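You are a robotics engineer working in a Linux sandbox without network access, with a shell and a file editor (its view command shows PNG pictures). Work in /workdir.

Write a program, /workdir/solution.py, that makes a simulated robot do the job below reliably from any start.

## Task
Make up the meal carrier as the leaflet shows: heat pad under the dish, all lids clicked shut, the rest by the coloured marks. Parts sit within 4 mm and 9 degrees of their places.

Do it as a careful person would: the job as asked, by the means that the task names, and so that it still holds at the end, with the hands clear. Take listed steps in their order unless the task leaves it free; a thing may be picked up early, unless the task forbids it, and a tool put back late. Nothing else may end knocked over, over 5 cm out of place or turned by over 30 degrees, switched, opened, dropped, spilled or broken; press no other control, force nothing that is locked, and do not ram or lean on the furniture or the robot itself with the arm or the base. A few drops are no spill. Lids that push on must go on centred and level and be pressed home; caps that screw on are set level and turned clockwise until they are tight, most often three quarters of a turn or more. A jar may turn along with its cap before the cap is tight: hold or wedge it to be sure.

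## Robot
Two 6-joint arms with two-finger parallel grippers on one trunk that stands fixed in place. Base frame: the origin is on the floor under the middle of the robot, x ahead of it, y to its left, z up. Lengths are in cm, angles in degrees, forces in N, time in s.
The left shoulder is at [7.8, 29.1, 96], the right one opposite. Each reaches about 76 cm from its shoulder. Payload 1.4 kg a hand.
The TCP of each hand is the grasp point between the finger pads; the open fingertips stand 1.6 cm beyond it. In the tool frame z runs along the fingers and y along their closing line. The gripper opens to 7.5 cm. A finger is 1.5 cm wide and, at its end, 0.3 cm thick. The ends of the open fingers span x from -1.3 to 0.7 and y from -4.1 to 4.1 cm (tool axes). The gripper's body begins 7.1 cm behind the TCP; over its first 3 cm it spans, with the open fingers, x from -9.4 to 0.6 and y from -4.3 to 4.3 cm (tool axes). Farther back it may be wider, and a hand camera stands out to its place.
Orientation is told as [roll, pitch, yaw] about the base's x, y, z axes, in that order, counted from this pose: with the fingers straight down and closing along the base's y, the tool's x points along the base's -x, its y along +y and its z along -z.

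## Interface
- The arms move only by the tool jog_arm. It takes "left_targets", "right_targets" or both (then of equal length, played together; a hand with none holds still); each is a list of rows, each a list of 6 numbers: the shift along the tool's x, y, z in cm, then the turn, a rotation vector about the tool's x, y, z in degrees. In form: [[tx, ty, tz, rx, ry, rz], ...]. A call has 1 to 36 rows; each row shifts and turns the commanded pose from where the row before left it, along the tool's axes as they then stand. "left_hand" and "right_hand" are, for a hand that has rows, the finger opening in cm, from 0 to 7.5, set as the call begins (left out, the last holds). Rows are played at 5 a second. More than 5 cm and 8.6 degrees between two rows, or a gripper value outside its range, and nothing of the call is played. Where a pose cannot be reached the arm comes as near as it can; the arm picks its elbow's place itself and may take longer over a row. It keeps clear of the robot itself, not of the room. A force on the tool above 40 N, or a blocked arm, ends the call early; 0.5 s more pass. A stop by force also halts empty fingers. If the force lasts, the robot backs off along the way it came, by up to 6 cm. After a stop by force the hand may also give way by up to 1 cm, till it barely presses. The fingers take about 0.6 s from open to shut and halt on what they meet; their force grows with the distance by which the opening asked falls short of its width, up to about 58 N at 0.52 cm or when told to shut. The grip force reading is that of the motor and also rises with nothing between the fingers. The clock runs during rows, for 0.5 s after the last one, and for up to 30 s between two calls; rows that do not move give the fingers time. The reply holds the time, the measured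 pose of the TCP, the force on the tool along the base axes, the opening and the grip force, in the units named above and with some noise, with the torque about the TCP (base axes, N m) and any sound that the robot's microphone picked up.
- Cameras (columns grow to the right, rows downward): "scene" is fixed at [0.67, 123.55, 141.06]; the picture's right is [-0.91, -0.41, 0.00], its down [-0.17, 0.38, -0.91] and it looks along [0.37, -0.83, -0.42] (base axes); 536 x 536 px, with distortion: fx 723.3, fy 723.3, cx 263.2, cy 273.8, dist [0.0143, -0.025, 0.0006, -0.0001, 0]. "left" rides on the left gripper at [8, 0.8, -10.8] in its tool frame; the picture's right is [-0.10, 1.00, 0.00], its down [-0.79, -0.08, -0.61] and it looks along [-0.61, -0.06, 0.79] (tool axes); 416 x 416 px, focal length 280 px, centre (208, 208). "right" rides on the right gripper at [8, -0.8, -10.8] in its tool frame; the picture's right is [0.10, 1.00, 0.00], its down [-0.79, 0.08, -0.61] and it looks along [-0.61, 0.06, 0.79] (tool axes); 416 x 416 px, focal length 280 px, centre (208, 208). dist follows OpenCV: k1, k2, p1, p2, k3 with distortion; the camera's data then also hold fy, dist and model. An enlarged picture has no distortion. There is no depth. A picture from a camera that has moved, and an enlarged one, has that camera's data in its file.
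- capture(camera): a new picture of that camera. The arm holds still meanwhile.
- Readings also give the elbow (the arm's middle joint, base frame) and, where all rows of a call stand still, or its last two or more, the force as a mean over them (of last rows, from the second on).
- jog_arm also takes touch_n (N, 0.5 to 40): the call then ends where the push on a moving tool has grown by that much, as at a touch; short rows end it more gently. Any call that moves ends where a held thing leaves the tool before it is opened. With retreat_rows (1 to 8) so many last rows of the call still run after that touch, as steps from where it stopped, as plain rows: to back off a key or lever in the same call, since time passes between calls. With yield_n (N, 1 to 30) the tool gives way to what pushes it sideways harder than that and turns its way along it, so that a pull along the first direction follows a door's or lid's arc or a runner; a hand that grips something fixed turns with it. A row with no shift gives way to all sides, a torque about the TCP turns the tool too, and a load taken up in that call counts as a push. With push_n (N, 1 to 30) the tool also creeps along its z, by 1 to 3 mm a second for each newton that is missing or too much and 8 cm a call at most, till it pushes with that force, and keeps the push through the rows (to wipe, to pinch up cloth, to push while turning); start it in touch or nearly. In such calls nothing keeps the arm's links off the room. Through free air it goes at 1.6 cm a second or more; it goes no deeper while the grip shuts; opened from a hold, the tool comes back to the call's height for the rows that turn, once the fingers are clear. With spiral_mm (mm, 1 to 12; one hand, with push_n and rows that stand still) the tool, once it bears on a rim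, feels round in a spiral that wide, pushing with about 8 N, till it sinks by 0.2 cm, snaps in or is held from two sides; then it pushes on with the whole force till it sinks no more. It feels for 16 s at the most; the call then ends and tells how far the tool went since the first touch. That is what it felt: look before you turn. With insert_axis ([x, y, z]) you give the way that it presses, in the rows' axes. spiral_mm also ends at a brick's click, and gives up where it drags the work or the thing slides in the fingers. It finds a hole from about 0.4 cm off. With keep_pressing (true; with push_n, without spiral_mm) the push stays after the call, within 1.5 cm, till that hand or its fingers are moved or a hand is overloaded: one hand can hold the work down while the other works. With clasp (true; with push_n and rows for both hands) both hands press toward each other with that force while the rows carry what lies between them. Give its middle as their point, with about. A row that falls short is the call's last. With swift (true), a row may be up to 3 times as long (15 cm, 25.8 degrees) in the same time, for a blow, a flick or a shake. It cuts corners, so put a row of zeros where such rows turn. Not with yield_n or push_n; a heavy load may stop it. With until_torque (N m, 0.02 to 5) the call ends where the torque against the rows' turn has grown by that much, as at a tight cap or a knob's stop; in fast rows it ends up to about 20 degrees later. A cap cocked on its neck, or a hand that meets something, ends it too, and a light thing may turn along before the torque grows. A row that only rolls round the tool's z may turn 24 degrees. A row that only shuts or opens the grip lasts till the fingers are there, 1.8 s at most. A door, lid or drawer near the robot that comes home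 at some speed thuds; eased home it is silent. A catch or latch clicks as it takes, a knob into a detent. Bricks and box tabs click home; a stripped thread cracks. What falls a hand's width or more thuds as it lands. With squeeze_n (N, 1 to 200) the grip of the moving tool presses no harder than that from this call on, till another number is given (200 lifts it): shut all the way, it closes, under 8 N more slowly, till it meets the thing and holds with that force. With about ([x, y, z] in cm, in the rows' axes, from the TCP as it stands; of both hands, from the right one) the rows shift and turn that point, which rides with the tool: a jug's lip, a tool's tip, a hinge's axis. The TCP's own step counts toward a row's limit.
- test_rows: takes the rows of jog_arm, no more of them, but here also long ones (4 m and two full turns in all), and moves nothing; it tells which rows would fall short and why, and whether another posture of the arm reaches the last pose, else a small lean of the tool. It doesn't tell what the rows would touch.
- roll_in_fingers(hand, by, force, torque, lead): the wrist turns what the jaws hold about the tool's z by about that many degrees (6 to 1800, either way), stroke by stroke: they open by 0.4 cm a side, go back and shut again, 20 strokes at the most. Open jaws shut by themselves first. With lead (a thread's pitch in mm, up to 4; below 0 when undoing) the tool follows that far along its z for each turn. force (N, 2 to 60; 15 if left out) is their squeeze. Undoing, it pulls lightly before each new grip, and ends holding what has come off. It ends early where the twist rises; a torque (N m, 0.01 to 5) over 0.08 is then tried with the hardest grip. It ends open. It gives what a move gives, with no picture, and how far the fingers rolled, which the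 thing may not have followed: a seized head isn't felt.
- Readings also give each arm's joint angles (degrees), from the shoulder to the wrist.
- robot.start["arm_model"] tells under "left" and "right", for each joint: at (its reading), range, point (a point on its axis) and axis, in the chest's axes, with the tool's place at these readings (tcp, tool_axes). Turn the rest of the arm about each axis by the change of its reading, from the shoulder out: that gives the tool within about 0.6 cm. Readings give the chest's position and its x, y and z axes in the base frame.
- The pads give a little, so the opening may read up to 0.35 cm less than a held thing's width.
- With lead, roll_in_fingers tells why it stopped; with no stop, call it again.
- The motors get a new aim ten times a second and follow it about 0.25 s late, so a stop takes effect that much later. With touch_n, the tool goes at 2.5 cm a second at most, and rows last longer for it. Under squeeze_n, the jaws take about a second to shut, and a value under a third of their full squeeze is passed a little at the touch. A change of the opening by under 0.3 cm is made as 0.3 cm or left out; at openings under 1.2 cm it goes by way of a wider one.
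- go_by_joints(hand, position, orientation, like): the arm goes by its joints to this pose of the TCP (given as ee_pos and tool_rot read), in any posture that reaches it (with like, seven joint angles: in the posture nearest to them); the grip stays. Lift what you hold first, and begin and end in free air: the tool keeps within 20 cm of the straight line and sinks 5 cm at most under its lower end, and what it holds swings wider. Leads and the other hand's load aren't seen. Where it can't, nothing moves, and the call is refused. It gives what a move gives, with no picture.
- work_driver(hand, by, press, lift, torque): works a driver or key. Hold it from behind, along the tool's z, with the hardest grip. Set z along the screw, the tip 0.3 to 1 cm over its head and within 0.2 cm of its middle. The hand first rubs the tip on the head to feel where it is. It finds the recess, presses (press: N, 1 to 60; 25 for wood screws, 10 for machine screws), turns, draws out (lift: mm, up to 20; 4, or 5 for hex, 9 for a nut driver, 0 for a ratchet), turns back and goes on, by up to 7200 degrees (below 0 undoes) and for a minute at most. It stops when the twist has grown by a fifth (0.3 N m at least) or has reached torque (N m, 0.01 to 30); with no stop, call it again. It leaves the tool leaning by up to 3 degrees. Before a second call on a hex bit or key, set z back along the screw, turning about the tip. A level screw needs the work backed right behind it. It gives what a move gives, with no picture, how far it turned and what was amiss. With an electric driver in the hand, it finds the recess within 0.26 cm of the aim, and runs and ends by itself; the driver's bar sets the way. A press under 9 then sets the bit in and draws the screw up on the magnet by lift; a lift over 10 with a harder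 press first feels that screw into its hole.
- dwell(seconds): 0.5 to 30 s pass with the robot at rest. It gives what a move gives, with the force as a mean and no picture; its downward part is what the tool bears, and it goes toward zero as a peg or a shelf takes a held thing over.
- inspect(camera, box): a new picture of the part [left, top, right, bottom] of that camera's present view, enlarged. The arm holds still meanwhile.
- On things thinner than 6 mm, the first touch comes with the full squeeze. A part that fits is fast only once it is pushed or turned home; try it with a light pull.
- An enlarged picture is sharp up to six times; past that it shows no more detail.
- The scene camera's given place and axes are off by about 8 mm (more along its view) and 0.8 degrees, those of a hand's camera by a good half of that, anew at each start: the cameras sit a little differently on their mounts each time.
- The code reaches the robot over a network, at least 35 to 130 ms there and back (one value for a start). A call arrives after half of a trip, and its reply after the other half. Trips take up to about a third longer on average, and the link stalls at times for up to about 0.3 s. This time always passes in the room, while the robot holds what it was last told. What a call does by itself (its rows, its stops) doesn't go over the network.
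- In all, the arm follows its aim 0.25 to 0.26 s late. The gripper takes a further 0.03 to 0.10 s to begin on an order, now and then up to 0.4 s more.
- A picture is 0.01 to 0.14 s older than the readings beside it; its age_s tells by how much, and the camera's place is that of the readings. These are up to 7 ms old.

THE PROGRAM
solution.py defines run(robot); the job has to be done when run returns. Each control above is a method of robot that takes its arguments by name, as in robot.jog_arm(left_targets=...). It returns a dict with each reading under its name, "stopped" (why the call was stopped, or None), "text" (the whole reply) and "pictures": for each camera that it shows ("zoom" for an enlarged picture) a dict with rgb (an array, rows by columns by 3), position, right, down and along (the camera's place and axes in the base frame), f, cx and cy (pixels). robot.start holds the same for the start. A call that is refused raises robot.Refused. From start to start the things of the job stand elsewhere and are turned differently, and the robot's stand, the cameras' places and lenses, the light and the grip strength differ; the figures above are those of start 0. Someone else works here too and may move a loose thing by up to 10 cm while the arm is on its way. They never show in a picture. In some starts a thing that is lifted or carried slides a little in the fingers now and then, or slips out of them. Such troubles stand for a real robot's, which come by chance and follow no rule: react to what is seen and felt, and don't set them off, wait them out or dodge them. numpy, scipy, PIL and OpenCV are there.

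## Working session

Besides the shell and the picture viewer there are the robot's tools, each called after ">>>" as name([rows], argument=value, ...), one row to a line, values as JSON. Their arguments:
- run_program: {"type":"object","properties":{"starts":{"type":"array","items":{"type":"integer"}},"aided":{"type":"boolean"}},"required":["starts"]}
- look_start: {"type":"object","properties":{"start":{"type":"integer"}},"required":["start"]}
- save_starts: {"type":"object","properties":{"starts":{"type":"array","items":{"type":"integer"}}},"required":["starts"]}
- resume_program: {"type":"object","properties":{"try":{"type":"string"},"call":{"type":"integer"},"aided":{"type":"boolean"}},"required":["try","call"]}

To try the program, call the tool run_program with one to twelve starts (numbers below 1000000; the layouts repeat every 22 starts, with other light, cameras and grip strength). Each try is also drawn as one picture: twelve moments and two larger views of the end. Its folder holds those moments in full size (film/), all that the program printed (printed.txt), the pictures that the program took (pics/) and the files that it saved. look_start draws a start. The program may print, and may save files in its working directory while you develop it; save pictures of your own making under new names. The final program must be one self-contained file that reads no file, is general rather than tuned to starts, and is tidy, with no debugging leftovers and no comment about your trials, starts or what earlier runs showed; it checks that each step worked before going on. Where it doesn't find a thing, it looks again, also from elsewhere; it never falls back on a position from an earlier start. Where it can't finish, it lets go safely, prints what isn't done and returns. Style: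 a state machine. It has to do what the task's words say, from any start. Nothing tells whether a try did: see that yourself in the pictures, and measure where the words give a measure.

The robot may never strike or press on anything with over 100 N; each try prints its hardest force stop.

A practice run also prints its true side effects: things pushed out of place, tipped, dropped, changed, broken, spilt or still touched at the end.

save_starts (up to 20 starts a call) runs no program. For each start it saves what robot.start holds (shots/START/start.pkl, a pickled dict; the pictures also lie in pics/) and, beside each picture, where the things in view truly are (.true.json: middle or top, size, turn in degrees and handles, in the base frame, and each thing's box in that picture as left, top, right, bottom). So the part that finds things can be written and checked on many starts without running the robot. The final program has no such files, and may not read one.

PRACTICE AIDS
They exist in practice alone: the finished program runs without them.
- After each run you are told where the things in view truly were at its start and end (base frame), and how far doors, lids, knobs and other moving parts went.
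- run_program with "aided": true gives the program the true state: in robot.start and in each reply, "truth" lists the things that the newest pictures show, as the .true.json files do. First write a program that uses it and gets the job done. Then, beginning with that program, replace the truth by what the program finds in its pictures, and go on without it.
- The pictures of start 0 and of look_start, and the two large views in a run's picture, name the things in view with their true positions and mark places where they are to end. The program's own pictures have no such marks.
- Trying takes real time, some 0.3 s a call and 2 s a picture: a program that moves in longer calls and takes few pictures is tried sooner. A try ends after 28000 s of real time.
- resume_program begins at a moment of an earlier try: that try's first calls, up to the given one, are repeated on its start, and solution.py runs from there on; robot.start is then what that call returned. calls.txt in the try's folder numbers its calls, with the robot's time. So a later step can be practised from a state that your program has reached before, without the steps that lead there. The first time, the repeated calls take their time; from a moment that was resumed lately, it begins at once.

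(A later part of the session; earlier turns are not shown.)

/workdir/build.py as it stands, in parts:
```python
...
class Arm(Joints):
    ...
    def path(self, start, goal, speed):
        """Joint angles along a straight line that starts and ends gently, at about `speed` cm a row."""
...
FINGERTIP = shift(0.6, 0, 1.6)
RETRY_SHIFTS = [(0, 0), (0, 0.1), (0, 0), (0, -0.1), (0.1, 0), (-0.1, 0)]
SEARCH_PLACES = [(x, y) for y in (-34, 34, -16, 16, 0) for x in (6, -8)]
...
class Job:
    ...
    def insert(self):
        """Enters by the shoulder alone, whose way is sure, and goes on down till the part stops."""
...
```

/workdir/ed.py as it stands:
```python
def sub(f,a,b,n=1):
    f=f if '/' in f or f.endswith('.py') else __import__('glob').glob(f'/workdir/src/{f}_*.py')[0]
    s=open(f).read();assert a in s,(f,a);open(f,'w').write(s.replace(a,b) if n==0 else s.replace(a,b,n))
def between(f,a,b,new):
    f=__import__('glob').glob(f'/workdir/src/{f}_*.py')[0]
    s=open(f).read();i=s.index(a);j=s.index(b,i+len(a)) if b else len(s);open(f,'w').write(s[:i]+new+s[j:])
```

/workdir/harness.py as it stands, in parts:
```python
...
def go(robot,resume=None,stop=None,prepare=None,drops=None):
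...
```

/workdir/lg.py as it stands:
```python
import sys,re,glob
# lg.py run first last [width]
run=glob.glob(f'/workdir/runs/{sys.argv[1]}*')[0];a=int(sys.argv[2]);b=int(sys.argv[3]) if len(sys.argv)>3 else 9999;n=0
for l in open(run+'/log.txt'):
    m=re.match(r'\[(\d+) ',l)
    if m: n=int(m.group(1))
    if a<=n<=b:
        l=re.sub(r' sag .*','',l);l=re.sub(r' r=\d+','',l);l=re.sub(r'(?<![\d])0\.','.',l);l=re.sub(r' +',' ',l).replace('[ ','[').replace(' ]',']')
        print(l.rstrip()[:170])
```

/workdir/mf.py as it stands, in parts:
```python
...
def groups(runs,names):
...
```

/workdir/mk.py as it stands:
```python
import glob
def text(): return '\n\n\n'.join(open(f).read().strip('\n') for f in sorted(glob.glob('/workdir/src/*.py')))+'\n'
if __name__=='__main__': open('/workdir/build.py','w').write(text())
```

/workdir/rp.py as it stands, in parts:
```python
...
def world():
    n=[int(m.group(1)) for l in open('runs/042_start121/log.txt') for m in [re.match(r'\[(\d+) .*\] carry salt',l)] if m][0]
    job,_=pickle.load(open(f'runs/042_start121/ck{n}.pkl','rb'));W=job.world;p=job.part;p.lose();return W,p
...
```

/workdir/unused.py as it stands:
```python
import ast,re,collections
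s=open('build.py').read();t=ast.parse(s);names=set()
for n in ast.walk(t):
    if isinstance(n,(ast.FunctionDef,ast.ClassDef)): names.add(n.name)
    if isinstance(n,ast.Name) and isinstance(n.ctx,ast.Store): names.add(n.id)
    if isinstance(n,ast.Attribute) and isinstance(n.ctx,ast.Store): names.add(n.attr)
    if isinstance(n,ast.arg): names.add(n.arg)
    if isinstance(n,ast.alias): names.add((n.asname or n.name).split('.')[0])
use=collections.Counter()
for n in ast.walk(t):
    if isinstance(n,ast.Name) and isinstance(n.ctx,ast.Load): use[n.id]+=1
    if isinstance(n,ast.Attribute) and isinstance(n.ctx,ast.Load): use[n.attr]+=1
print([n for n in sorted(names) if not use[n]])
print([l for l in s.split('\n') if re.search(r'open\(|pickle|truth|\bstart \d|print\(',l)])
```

View /workdir/pics/end_left.png

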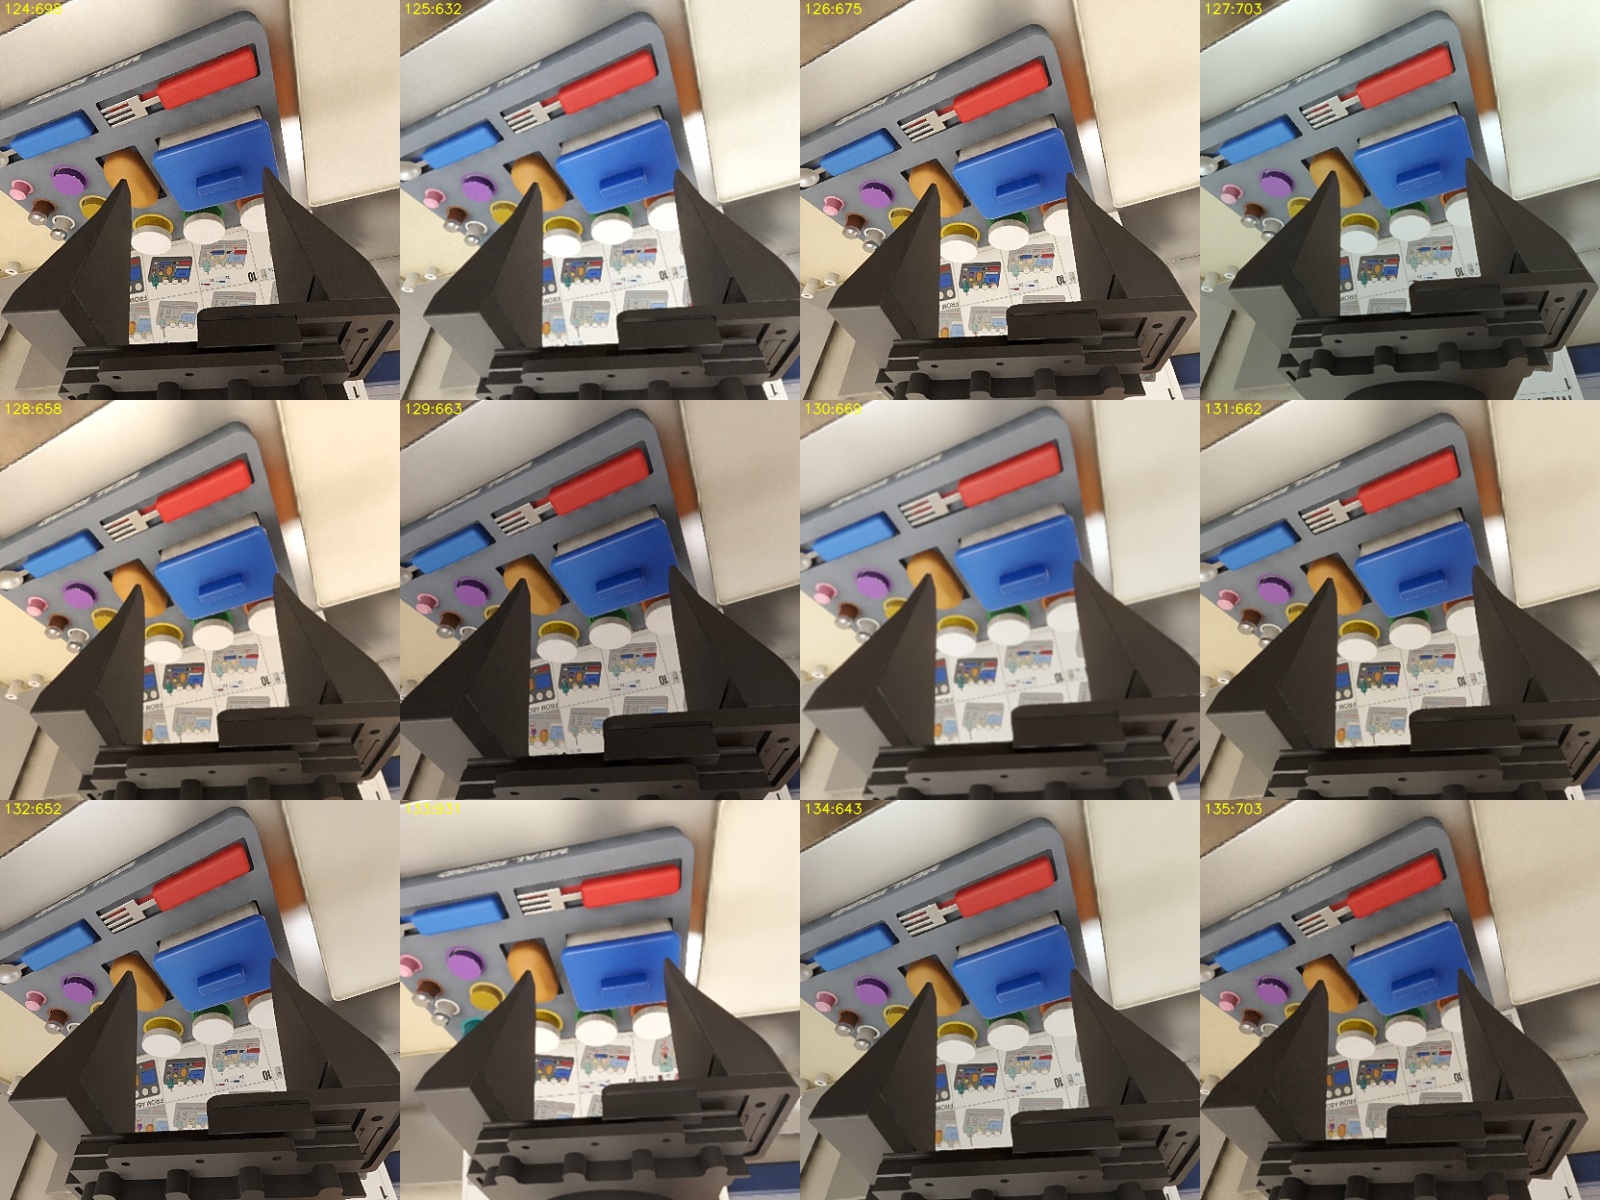

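View /workdir/pics/end_right.png

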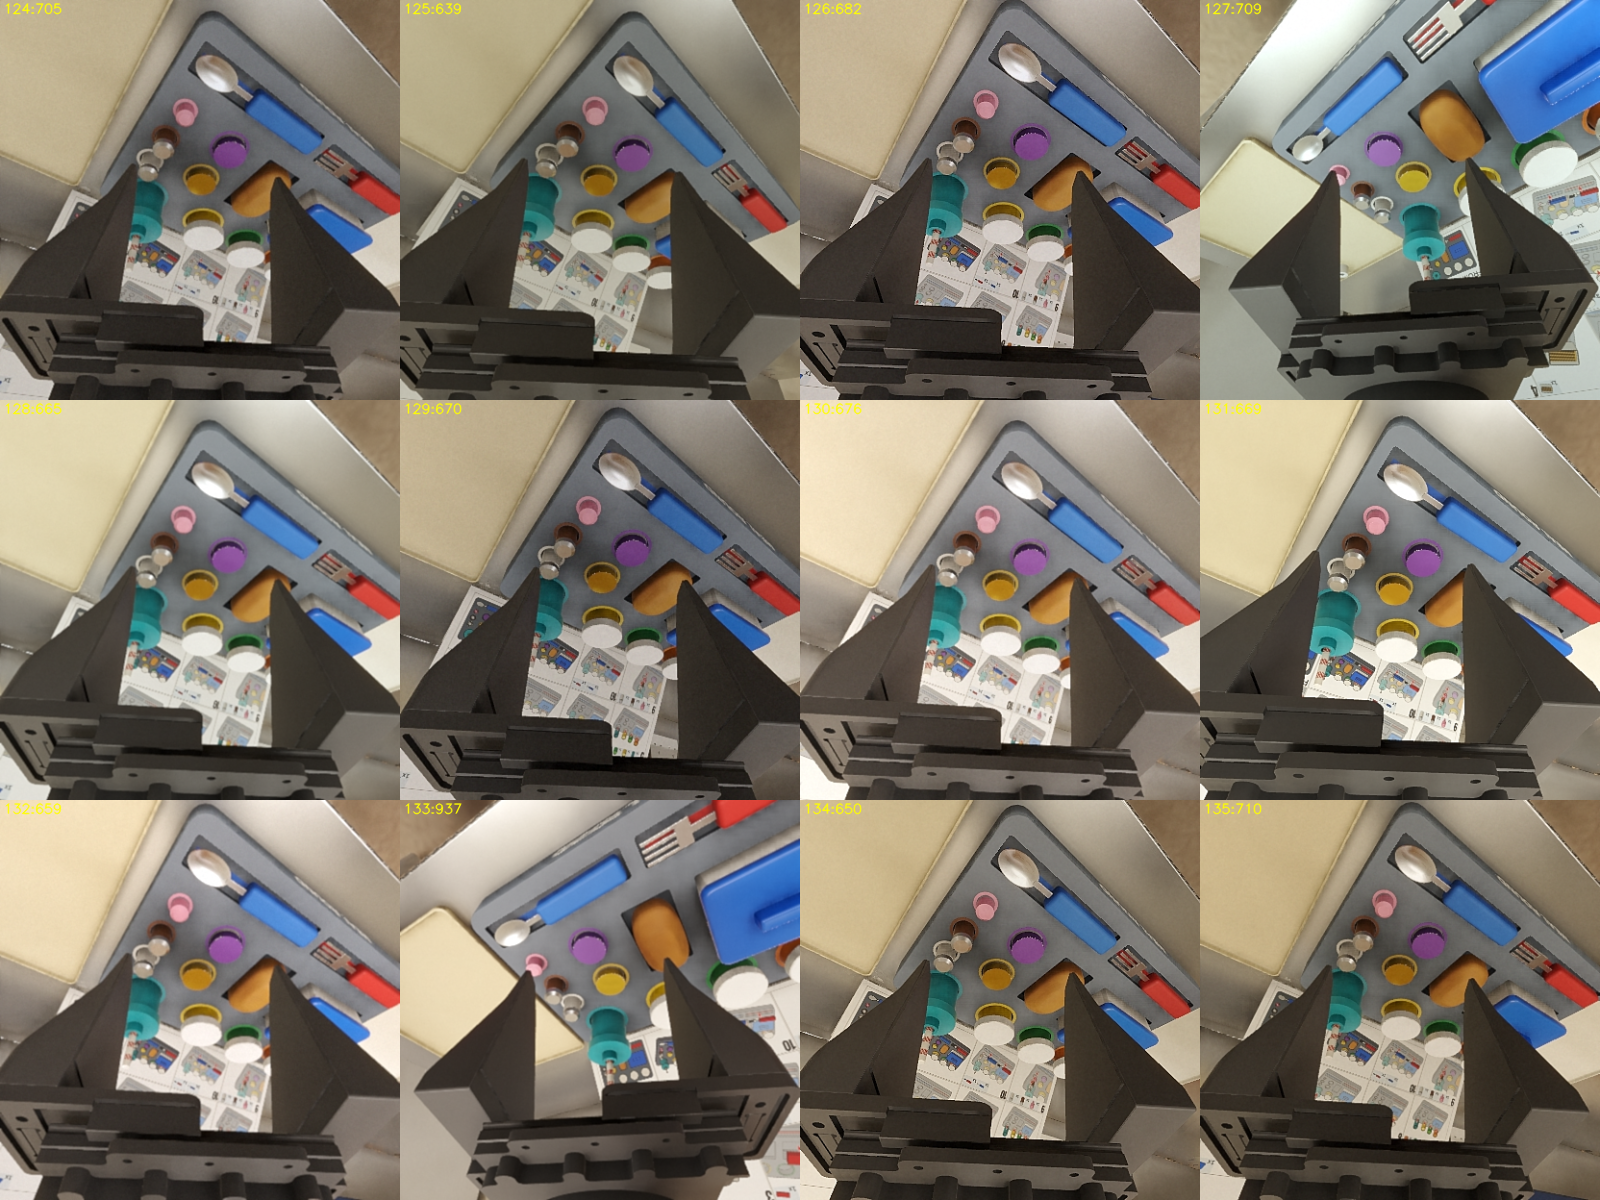

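```bash
cd /workdir && cat > solution.py <<'E'
import sys;sys.path.insert(0,'/workdir')
import harness
def run(robot): harness.go(robot,stop=lambda job,name: job.world.parts[2].done)
E
sed -n '/^def make_parts/,$p' src/b_shapes.py; sed -n '/^class Part/,/^class Straw/p' src/b_shapes.py
```

```text
def make_parts(carrier):
    """The parts in the order of the leaflet."""
    pad = Part("heat pad", [block(RED, 2.5, 5.4, 0.53, 0, 1.6, 0.5)], [],
               [Hold(5, 0.5, yaws=(90,), slide=2.5)], 35, 180)
    pad.into(carrier, "dish").entry = 0.4
    walls = [Hold(0.26, 3.0, (4.12, 0), (-90, 90)), Hold(0.26, 3.0, (0, 5.62), (0, 180))]
    dish = Part("dish", [Basin()], [Line(3.99, 5.49, 0.5, 4.55, (0, 0), PASTA, WHITE, 1),
                                    Line(3.99, 5.49, 0.5, 2.5, (0, 0), PASTA, WHITE)],
                walls, 40, 180, block(PASTA, 3, 4.2, 1, 2.6, 3.4))
    dish.into(carrier, raised=pad.height)
    cover = Part("dish lid", [block(BLUE, 4.62, 6.11, 1.0, 0, 1.16, 0.45), block(WHITE, 0.6, 2.4, 0.1, 1.16, 2.83)],
                 [Line(0.6, 2.4, 0.1, 2.83)], [Hold(1.2, 1.4, yaws=(90,))], 40, 180)
    cover.on(dish, shift(z=dish.height - 0.68), 0.68, True)
    cup = make_pot("cup", TEAL, 8, 2.2, 5.0).into(carrier)
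    pots = [make_pot(name, ROUND_POCKETS[name][0], 5, 2.3, 2.7, filling).into(carrier) for name, filling in
            (("custard pot", (215, 200, 130)), ("pea pot", (120, 170, 75)), ("soup pot", (215, 140, 65)))]
    spout = Part("cup lid", [disc(TEAL, 2.9, 0, 1.14), disc(WHITE, 1.0, 1.14, 2.33)],
                 [ring(2.9, 1.14), ring(1.0, 2.33), ring(0.58, 2.33, side=1)], [Hold(5.8, 0.2)], 30)
    spout.on(cup, shift(z=cup.height - 0.75), 0.75, True)
    lids = [Part("snap lid", [disc(WHITE, 2.95, 0, 1.1, 0.12)], [ring(2.9, 1.05)], [Hold(5.9, 0.2)], 30)
            .on(pot, shift(z=pot.height - 0.7), 0.7, True) for pot in pots]
    straw = Straw().on(spout, shift(z=-6.8), 9.13)
    straw.stand = Thing("holder", [disc(WHITE, 1.1, 0, 3.5)], [ring(1.1, 3.5)], tint=disc(None, 0.4, 0, 13.5))
    roll = Part("roll", [Loaf(CRUST, 4.25, 2.5)], [], [Hold(5, 1.4, yaws=(0,))], 2.5, 180, loose=True).into(carrier)
    roll.squeezed = Thing("roll", [Loaf(CRUST, 4.25, 2.25)], period=180)
    pin = Solid(PINK, [(z, radius, radius, radius) for z, radius in ((0, 0.15), (0.38, 0.39), (1.6, 0.39))])
    peg = Part("peg", [disc(PINK, 0.9, 1.6, 3.4, 0.3), pin], [], [Hold(1.8, 1.9)], 25).into(carrier)
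    peg.stand = Thing("holder", [disc(WHITE, 1.1, -0.2, 1.6)], tint=peg.tint)
    spoon = make_cutlery("spoon", BLUE, block(GREY, 2.03, 1.2, 1.2, 0.7, 1.3, 0.29, at=(5.7, 0)))
    fork = make_cutlery("fork", RED, block(GREY, 2.1, 1.08, 0.01, 0.87, 1.13, at=(5.7, 0)))
    return [pad, dish, cover, cup, *pots, spout, *lids, straw,
            make_portion("jam", PURPLE).into(carrier), make_portion("butter", GOLD).into(carrier), roll,
            peg, make_shaker("pepper", BROWN).into(carrier), make_shaker("salt", WHITE).into(carrier),
            spoon.into(carrier, yaw=-90), fork.into(carrier, yaw=-90)]


# The outline that a hand's camera sees of a finger, y counted from its pad.
FINGER_OUTLINE = np.array([[0.76, 2.1, -4.7], [0.66, 0.73, -1.15], [0.66, 0.24, 1.59],
                           [0.54, 0.02, 1.62], [-0.63, -0.04, 1.4], [-4.37, 0.17, -2.8]])
# Cuts across a finger: z, from x to x, thickness.
FINGER_CUTS = np.array([[1.6, -0.7, 0.66, 0.28], [-1.15, -3.0, 0.7, 0.75],
                        [-4.7, -6.1, 0.8, 2.15], [-6.9, -9.9, 0.8, 2.5]])
OPEN = 7.5


def finger_pieces(width):
    """The corners of convex pieces that cover both fingers and their rail, in the tool frame."""
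    pieces = [np.array([(x, y, z) for x in (-9.9, 0.9) for y in (-6.5, 6.5) for z in (-6.8, -9)])]
    for side in (1, -1):
        for cuts in zip(FINGER_CUTS, FINGER_CUTS[1:]):
            pieces.append(np.array([(x, side * (width / 2 + y), z) for z, back, front, thick in cuts
                                    for x in (back, front) for y in (0, thick)]))
    return pieces


# The corners of the gripper's body and of its camera's bracket.
HAND_PIECES = [np.array([(x, y, z) for x in xs for y in (-half, half) for z in zs])
               for xs, half, zs in (((-8.6, 0), 4, (-9, -26)), ((0, 11), 2, (-10.5, -14.5)))]


def make_fingers():
    lines = []
    for side in (1, -1):
        corners = (FINGER_OUTLINE + (0, OPEN / 2, 0)) * (1, side, 1)
        for start, end, count in zip(corners, corners[1:], (24, 20, 3, 3, 24)):
            line = ring(1, 0, within=DARK, without=GREY)
            line.points = np.linspace(start, end, count + 4)[2:-2]
            line.directions = np.tile(side * (end - start) / np.linalg.norm(end - start), (count, 1))
            lines.append(line)
    return Thing("fingers", [], lines)

class Part(Thing):
    """A thing to be put in. Its seat is a pose on its host, and it goes in by `depth` to get there,
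    the last `entry` of that with little room. A loose part is not centred by its seat."""

    def __init__(self, name, solids, lines, holds, squeeze, period=0, tint=None, loose=False):
        super().__init__(name, solids, lines, period, tint)
        self.holds, self.squeeze, self.squeezed, self.loose = holds, squeeze, self, loose
        self.host = self.seat = self.depth = self.entry = self.stand = self.last_place = None
        self.snaps = self.snapped = self.done = False
        self.tries, self.misses, self.stops = 0, 0, []

    def belongings(self):
        return [self.host, self.stand] + self.host.belongings()

    def lose(self):
        self.last_place, self.pose, self.done = self.pose[:2, 3], None, False

    def in_seat(self):
        middle = shift(z=self.height / 2)
        miss = inverse(self.host.pose @ self.seat @ middle) @ self.pose @ middle
        yaw = math.remainder(yaw_of(miss), self.period) if self.period else 0
        centred = math.hypot(*miss[:2, 3]) < (0.27 if self.loose else 0.34)
        return centred and abs(miss[2, 3]) < 0.3 and max(lean_of(miss), abs(yaw)) < 6

    def within_seat(self, pose):
        """A measured pose of the seated part, drawn in to the play that it has there."""
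        miss = (pose - self.host.pose @ self.seat)[:2, 3]
        return shift(*(miss * min(0.13 / (np.linalg.norm(miss) + 1e-9) - 1, 0))) @ pose

    def on(self, host, seat, depth, snaps=False):
        self.host, self.seat, self.depth, self.entry, self.snaps = host, seat, depth, depth, snaps
        return self

    def into(self, carrier, pocket=None, raised=0.0, yaw=0):
        _, at, *_, depth = {**ROUND_POCKETS, **OBLONG_POCKETS}[pocket or self.name]
        return self.on(carrier, shift(*at, raised - depth) @ turn("z", yaw), depth - raised)


class Straw(Part):
```

>>> run_program(starts=[133])

```text
start 133: the program ran to its end; ended at 412 s after 238 calls; force stops 0; side effects: none; picture: runs/045_start133/film.png
truly, at the start (base frame, cm): meal carrier middle [48.2, 16.0, 77.8], turned -91.0 degrees; heat pad middle [60.3, 43.7, 77.2], turned -91.0 degrees; dinner dish middle [39.6, 44.1, 78.7], turned -91.0 degrees; finger roll middle [58.7, 56.1, 78.4], turned -91.0 degrees; easy grip fork middle [43.3, 58.8, 77.4], turned -1.0 degrees; easy grip spoon middle [43.2, 53.6, 77.4], turned -1.0 degrees; soup pot middle [45.4, -17.0, 78.9], turned -91.0 degrees; pea pot middle [45.3, -25.3, 78.9], turned -91.0 degrees; custard pot middle [45.5, -8.7, 78.9], turned -91.0 degrees; feeding cup middle [53.6, -25.4, 80.4], turned -91.0 degrees; drinking straw middle [61.0, -26.2, 83.1], turned -91.0 degrees; butter portion middle [53.0, -8.1, 77.3], turned -91.0 degrees; jam portion middle [59.8, -8.2, 77.3], turned -91.0 degrees; little salt pot middle [56.9, -12.3, 78.6], turned -91.0 degrees; little pepper pot middle [61.0, -15.4, 78.6], turned -91.0 degrees; diet peg middle [61.1, -20.7, 78.3], turned -91.0 degrees
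truly, at the end (base frame, cm): meal carrier middle [48.2, 16.0, 77.8], turned -91.0 degrees; dinner dish middle [47.5, 26.1, 80.5], turned -91.0 degrees; finger roll middle [58.7, 56.1, 78.4], turned -91.0 degrees; easy grip fork middle [43.3, 58.8, 77.4], turned -1.0 degrees; easy grip spoon middle [43.2, 53.6, 77.4], turned -1.0 degrees; soup pot middle [45.4, -17.0, 78.9], turned -91.0 degrees; pea pot middle [45.3, -25.3, 78.9], turned -91.0 degrees; custard pot middle [45.5, -8.7, 78.9], turned -91.0 degrees; feeding cup middle [53.6, -25.4, 80.4], turned -91.0 degrees; butter portion middle [53.0, -8.1, 77.3], turned -91.0 degrees; jam portion middle [59.8, -8.2, 77.3], turned -91.0 degrees; dish lid middle [47.5, 26.1, 83.6], turned 89.0 degrees; snap lid middle [37.2, -8.6, 77.0], turned -91.0 degrees; snap lid middle [37.1, -16.9, 77.0], turned -91.0 degrees; snap lid middle [37.0, -25.2, 77.0], turned -91.0 degrees; cup lid middle [53.7, -17.1, 77.6], turned -91.0 degrees
END 238 411.6 526 tries 11100000000000000000 not done 17 []
```

```bash
cd /workdir && cp final_044.py solution.py && python3 lg.py 045_start133 85 240 | cut -c1-190
```

```text
[89 t=186] insert heat pad
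 creep from [.03 -.08 .77] to [.09 -.09 .74] z -2.56 F [. 1. 3.]
[93 t=193] back_out heat pad
 rise 3.76 -> [-.18 -.03 3.35] F [-2. 1. -2.] w 4.95
[94 t=196] carry heat pad
[95 t=198] aim heat pad
 fit@96 heat pad 117/125 d [.02 -.04 -.04 -.27 -.25 -.08] at [-.62 10.52 2.75] lean .4
 settle 1 calls [-.38 -.12 -2.75] -> [-.02 -.03 -.42 -.22 .13 .13]
 fit@99 heat pad 122/124 d [-.01 .04 .04 .11 .26 -.02] at [-.69 10.55 .46] lean .4
 settle 3 calls [-.31 -.15 -3.06] -> [-.03 .02 -.62 -.23 .42 -.09]
[103 t=206] insert heat pad
 creep from [.1 -.07 .77] to [.15 -.06 .76] z -2.54 F [1. 1. 2.]
[107 t=214] back_out heat pad
 rise 3.74 -> [-.08 -.01 3.51] F [. . -1.] w 4.95
[108 t=216] carry heat pad
[109 t=218] aim heat pad
 fit@110 heat pad 116/125 d [.01 -.06 -.05 -.34 -.03 -.11] at [-.67 10.21 2.4] lean .8
 settle 3 calls [-.33 .09 -2.4] -> [.11 .01 -.48 -.11 -.39 .11]
 fit@115 heat pad 121/123 d [-.01 .06 .05 .17 -.1 .05] at [-.87 10.34 .53] lean .4
 settle 2 calls [-.13 -.04 -3.13] -> [-.01 -. -.42 -.14 .24 .04]
[118 t=228] insert heat pad
 creep from [.06 -.02 .79] to [.12 -.03 .74] z -2.56 F [1. 1. 3.]
[122 t=235] back_out heat pad
 rise 3.76 -> [-.01 -. 3.59] F [. . -2.] w 4.95
[123 t=238] carry heat pad
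[124 t=240] aim heat pad
 fit@125 heat pad 117/125 d [.01 -.04 -.04 -.18 -.24 -.04] at [-.75 10.12 2.65] lean .6
 settle 3 calls [-.25 .08 -2.65] -> [.03 .02 -.4 .1 -.13 -.11]
 fit@130 heat pad 122/123 d [-.01 .04 .04 .16 .13 -.03] at [-.75 10.15 .47] lean .1
 settle 2 calls [-.25 .05 -3.07] -> [.03 -.01 -.44 -.02 .09 .1]
[133 t=249] insert heat pad
 creep from [-.23 .03 .46] to [-.14 -.02 .4] z -2.90 F [2. . .]
[135 t=253] release heat pad
 rise 2.90 -> [-.01 .02 2.82] F [-2. -. -1.] w 5.94
[137 t=256] check heat pad
 fit@138 heat pad 139/144 d [-.04 -.07 -. -.08 -.09 .12] at [-1.04 10.13 -3.] lean .1
== dish try 1 left cost .42 tilt 20 src lean 0 twist 0 lean 0 depth 1.4
[139 t=256] approach dish
 fit@141 carrier 316/343 d [.05 .1 -.28 .17 .32 .15]
 fit@141 dish 152/171 d [-.01 .06 -.06 .01 -.14 .29] at [-9. 28.13 -3.13] lean .3
[141 t=263] grasp dish
 settle 3 calls [.3 -.03 .18] -> [-.03 -.01 -.08 .12 .02 .42]
[147 t=272] lift dish
 fit@149 dish 103/126 d [-.05 . -.02 .06 -.13 -.01] at [-9.84 27.94 -1.34] lean 1.6
[149 t=274] carry dish
[150 t=278] aim dish
 fit@151 dish 233/321 d [-.03 -.04 -. -.46 .08 -.36] at [-.99 9.86 2.17] lean 1.6
 settle 1 calls [-.01 .44 -2.17] -> [.12 .02 -.45 .05 -.14 .08]
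 fit@154 dish 233/321 d [-. . . .03 .06 .03] at [-.92 10.26 .44] lean .2
 settle 4 calls [-.08 .04 -.44] -> [.04 .01 -.49 -.07 .03 -.01]
[159 t=288] insert dish
 creep from [-.17 -.04 .8] to [-.04 .03 -.07] z -1.15 F [1. . -4.]
 creep from [-.04 .03 .55] to [.16 -.06 .33] z -1.37 F [4. -. .]
[162 t=294] release dish
 rise 3.35 -> [.06 -.02 3.25] F [1. 1. -.] w 1.17
[164 t=297] check dish
 fit@165 dish 251/309 d [.13 -.05 .02 .17 .38 .15] at [-.87 10.25 -1.38] lean .4
== dish lid try 1 left cost 1.49 tilt 10 src lean 0 twist 0 lean 0 depth .7
[166 t=297] approach dish lid
 fit@168 dish lid 148/177 d [-.03 .13 -.12 -.1 -.21 -.02] at [2.21 28.21 -3.22] lean .3
[168 t=304] grasp dish lid
 settle 3 calls [-.01 -.03 -.3] -> [-.01 .01 -.06 .04 .17 .21]
[174 t=313] lift dish lid
 fit@176 dish lid 101/111 d [-.03 .14 .1 .19 .07 -.2] at [2.07 28.25 -1.01] lean .2
[176 t=315] carry dish lid
[178 t=326] aim dish lid
 fit@179 dish lid 174/228 d [-.06 -.02 -.05 -.36 -.82 .03] at [-.79 10.03 5.63] lean .7
 fit@179 dish 140/151 d [.01 -.01 -.03 .14 .02 -.03] at [-.86 10.24 -1.41] lean .5
 settle 1 calls [-.06 .2 -2.5] -> [-.07 .02 -.51 -. .33 .6]
 fit@182 dish lid 175/228 d [. -. -.01 -.25 -.23 -.02] at [-.51 10.16 3.62] lean .4
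 fit@182 dish 33/35 d [.03 -.01 . . -.01 .01] at [-.85 10.24 -1.41] lean .5
 settle 2 calls [-.34 .07 -.48] -> [-. -.05 -.52 -.03 .45 .3]
[185 t=333] insert dish lid
 creep from [-.05 .03 .8] to [-.08 .02 .61] z 2.89 F [-1. . 2.]
 creep from [-.08 .02 .73] to [-.05 .01 .71] z 2.87 F [6. -. 4.]
[190 t=342] back_out dish lid
 rise 1.47 -> [-.05 -.02 1.46] F [5. -. .] w 1.35
[191 t=344] carry dish lid
[192 t=346] aim dish lid
 fit@193 dish lid 180/228 d [-.04 -.05 .01 -1. 1.18 -.17] at [-.85 10.29 5.58] lean 1.8
 fit@193 dish 121/127 d [-.01 -.01 -. .07 .03 .03] at [-.89 10.24 -1.41] lean .6
 settle 2 calls [. .03 -2.41] -> [.1 .06 -.41 .37 -.51 -.3]
 fit@197 dish lid 147/229 d [.01 .03 -. .09 -.02 .03] at [-.66 10.4 3.57] lean .6
 fit@197 dish 39/41 d [. -.02 -. . -.01 -.04] at [-.89 10.23 -1.41] lean .6
 settle 3 calls [-.19 -.08 -.4] -> [.02 -. -.45 .49 -.38 .07]
[201 t=356] insert dish lid
 creep from [.01 -.02 .8] to [-.06 -.04 .51] z 2.93 F [-1. 1. .]
 creep from [-.06 -.04 .74] to [-.03 -.05 .72] z 2.92 F [7. -1. 4.]
[206 t=365] back_out dish lid
 rise 1.46 -> [.01 -.02 1.55] F [-. 1. -.] w 1.35
[207 t=367] carry dish lid
[208 t=370] aim dish lid
 fit@209 dish lid 181/225 d [-.01 -.05 .01 -.35 -.06 .01] at [-1.05 10.35 5.61] lean .4
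 fit@209 dish 102/115 d [-.02 -.03 -.01 .02 .04 .06] at [-.91 10.2 -1.42] lean .6
 settle 4 calls [.19 -.14 -2.44] -> [.07 -.01 -.23 -.4 -.66 -.41]
 fit@215 dish lid 176/228 d [.01 .02 -.01 -.04 -.24 .] at [-.73 10.24 3.33] lean .8
 fit@215 dish 28/35 d [-.02 .04 -. -. -. .03] at [-.93 10.24 -1.42] lean .6
 settle 5 calls [-.15 .01 -.17] -> [-.05 .03 -.48 -.27 .19 -.02]
[221 t=384] insert dish lid
 creep from [.05 -.05 .8] to [.01 -.06 .71] z 2.94 F [4. -1. 4.]
[223 t=388] back_out dish lid
 rise 1.42 -> [.03 -.01 1.45] F [5. . -.] w 1.35
[224 t=390] carry dish lid
[225 t=392] aim dish lid
 fit@226 dish lid 182/228 d [-.01 -.04 -.01 -.44 .23 -.05] at [-.64 9.97 5.93] lean .5
 fit@226 dish 150/159 d [.01 -.09 -. -.1 -.04 -.12] at [-.92 10.15 -1.42] lean .5
 settle 1 calls [-.21 .12 -2.76] -> [.12 .04 -.26 .07 -.16 .01]
 fit@229 dish lid 180/226 d [. . .01 .24 -.13 .1] at [-.75 10.08 3.44] lean .3
 fit@229 dish 36/44 d [-.01 .05 -. -. -. .08] at [-.95 10.23 -1.42] lean .5
 settle 0 calls [-.11 .06 -.27] -> [-.02 .05 -.27 -.15 .22 -.12]
[230 t=395] insert dish lid
 creep from [-.26 -.04 .55] to [-.07 .02 .42] z 2.61 F [2. -. 2.]
[232 t=400] press dish lid
 ! 234 None ['heard: snap']
[234 t=408] release dish lid
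 rise 3.23 -> [.01 -.02 3.11] F [7. -1. 1.] w 2.13
[236 t=412] check dish lid
 fit@237 dish lid 266/357 d [. -.02 -.04 -.67 -.32 .05] at [-.86 10.13 2.45] lean .6
 fit@237 dish lid 264/357 d [.19 -.03 .02 -1.22 -1.21 -.02] at [-.86 10.12 2.45] lean .6
END 238 411.6 526 tries 11100000000000000000 not done 17
```

```bash
cd /workdir && for r in 036 041 044; do echo -n "$r: "; for d in runs/${r}_*; do echo -n "$(wc -l < $d/calls.txt) "; done; echo; done; python3 - <<'E'
import glob,re,collections
H=collections.defaultdict(collections.Counter);n=0
for d in sorted(glob.glob('/workdir/runs/0[34]*/log.txt')):
    if int(d.split('/')[3][:3])<30: continue
    n+=1;k=0;prev=None
    for l in open(d):
        m=re.match(r'\[\d+ t=\d+ r=\d+\] (\w+) (.*)',l)
        if not m: continue
        s,p=m.groups()
        if s=='back_out' and prev=='insert': k+=1
        if s=='check': H[p][k]+=1;k=0
        if s=='find': k=0
        prev=s
print(n)
for p,c in H.items(): print(p,sorted(c.items()))
E
```

```text
036: 698 698 775 675 752 668 481 706 679 698 701 738 
041: 670 688 673 647 746 657 730 674 675 625 723 673 
044: 708 642 685 712 668 673 679 672 662 940 653 713 
56
heat pad [(0, 45), (1, 7), (3, 1), (5, 1)]
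dish [(0, 53), (1, 1)]
dish lid [(0, 41), (1, 10), (2, 3), (3, 1), (5, 1)]
cup [(0, 51), (1, 1), (3, 1)]
custard pot [(0, 51), (1, 2)]
pea pot [(0, 76), (1, 1)]
soup pot [(0, 66), (1, 3), (2, 1)]
cup lid [(0, 46), (2, 2)]
snap lid [(0, 138), (1, 10), (2, 9), (3, 3), (5, 1)]
straw [(0, 35), (1, 1)]
jam [(0, 47)]
butter [(0, 44), (2, 1)]
roll [(0, 46)]
peg [(0, 42)]
pepper [(0, 47)]
salt [(0, 38), (1, 4), (2, 1)]
spoon [(0, 39)]
fork [(0, 47)]
```

```bash
cd /workdir && python3 - <<'E'
from ed import *
sub('i',"RETRY_SHIFTS = [(0, 0), (0, 0.1), (0, 0), (0, -0.1), (0.1, 0), (-0.1, 0)]",
"RETRY_SHIFTS = [(0, 0), (0, 0.1), (0, 0), (0, -0.1), (0.1, 0), (-0.1, 0), (0, 0), (0, -0.2), (0, 0.2),\n                (0.12, -0.12), (-0.12, 0.12), (-0.12, -0.12), (0, 0), (0.12, 0.12), (0.2, 0), (-0.2, 0)]")
E
python3 mk.py && cp build.py solution.py && cp build.py final_046.py && diff final_044.py solution.py; python3 unused.py; awk 'length>120' solution.py | wc -l; sed -n 1,40p solution.py
```

```text
1648c1648,1649
< RETRY_SHIFTS = [(0, 0), (0, 0.1), (0, 0), (0, -0.1), (0.1, 0), (-0.1, 0)]
---
> RETRY_SHIFTS = [(0, 0), (0, 0.1), (0, 0), (0, -0.1), (0.1, 0), (-0.1, 0), (0, 0), (0, -0.2), (0, 0.2),
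>                 (0.12, -0.12), (-0.12, 0.12), (-0.12, -0.12), (0, 0), (0.12, 0.12), (0.2, 0), (-0.2, 0)]
['_']
['        print("Stopped: %s." % trouble)', '    print("Not done: %s." % ", ".join(left) if left else "The carrier is made up.")']
0
"""Makes up the meal carrier as its leaflet shows.

Lengths are in cm and angles in degrees. Poses are 4 x 4 matrices. The world
frame is the carrier's: origin in the middle of its top, x away from the robot,
y to the left, z up.
"""
import contextlib
import copy
import itertools
import math
from functools import cached_property, lru_cache

import cv2
import numpy as np
from scipy.ndimage import gaussian_filter1d
from scipy.spatial.transform import Rotation


# ---------------------------------------------------------------- poses

def shift(x=0.0, y=0.0, z=0.0):
    pose = np.eye(4)
    pose[:3, 3] = x, y, z
    return pose


def turn(axis, degrees):
    i, j = {"x": (1, 2), "y": (2, 0), "z": (0, 1)}[axis]
    cos, sin = math.cos(math.radians(degrees)), math.sin(math.radians(degrees))
    pose = np.eye(4)
    pose[i, i], pose[i, j], pose[j, i], pose[j, j] = cos, -sin, sin, cos
    return pose


def inverse(pose):
    result = np.eye(4)
    result[:3, :3] = pose[:3, :3].T
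    result[:3, 3] = -pose[:3, :3].T @ pose[:3, 3]
    return result
```

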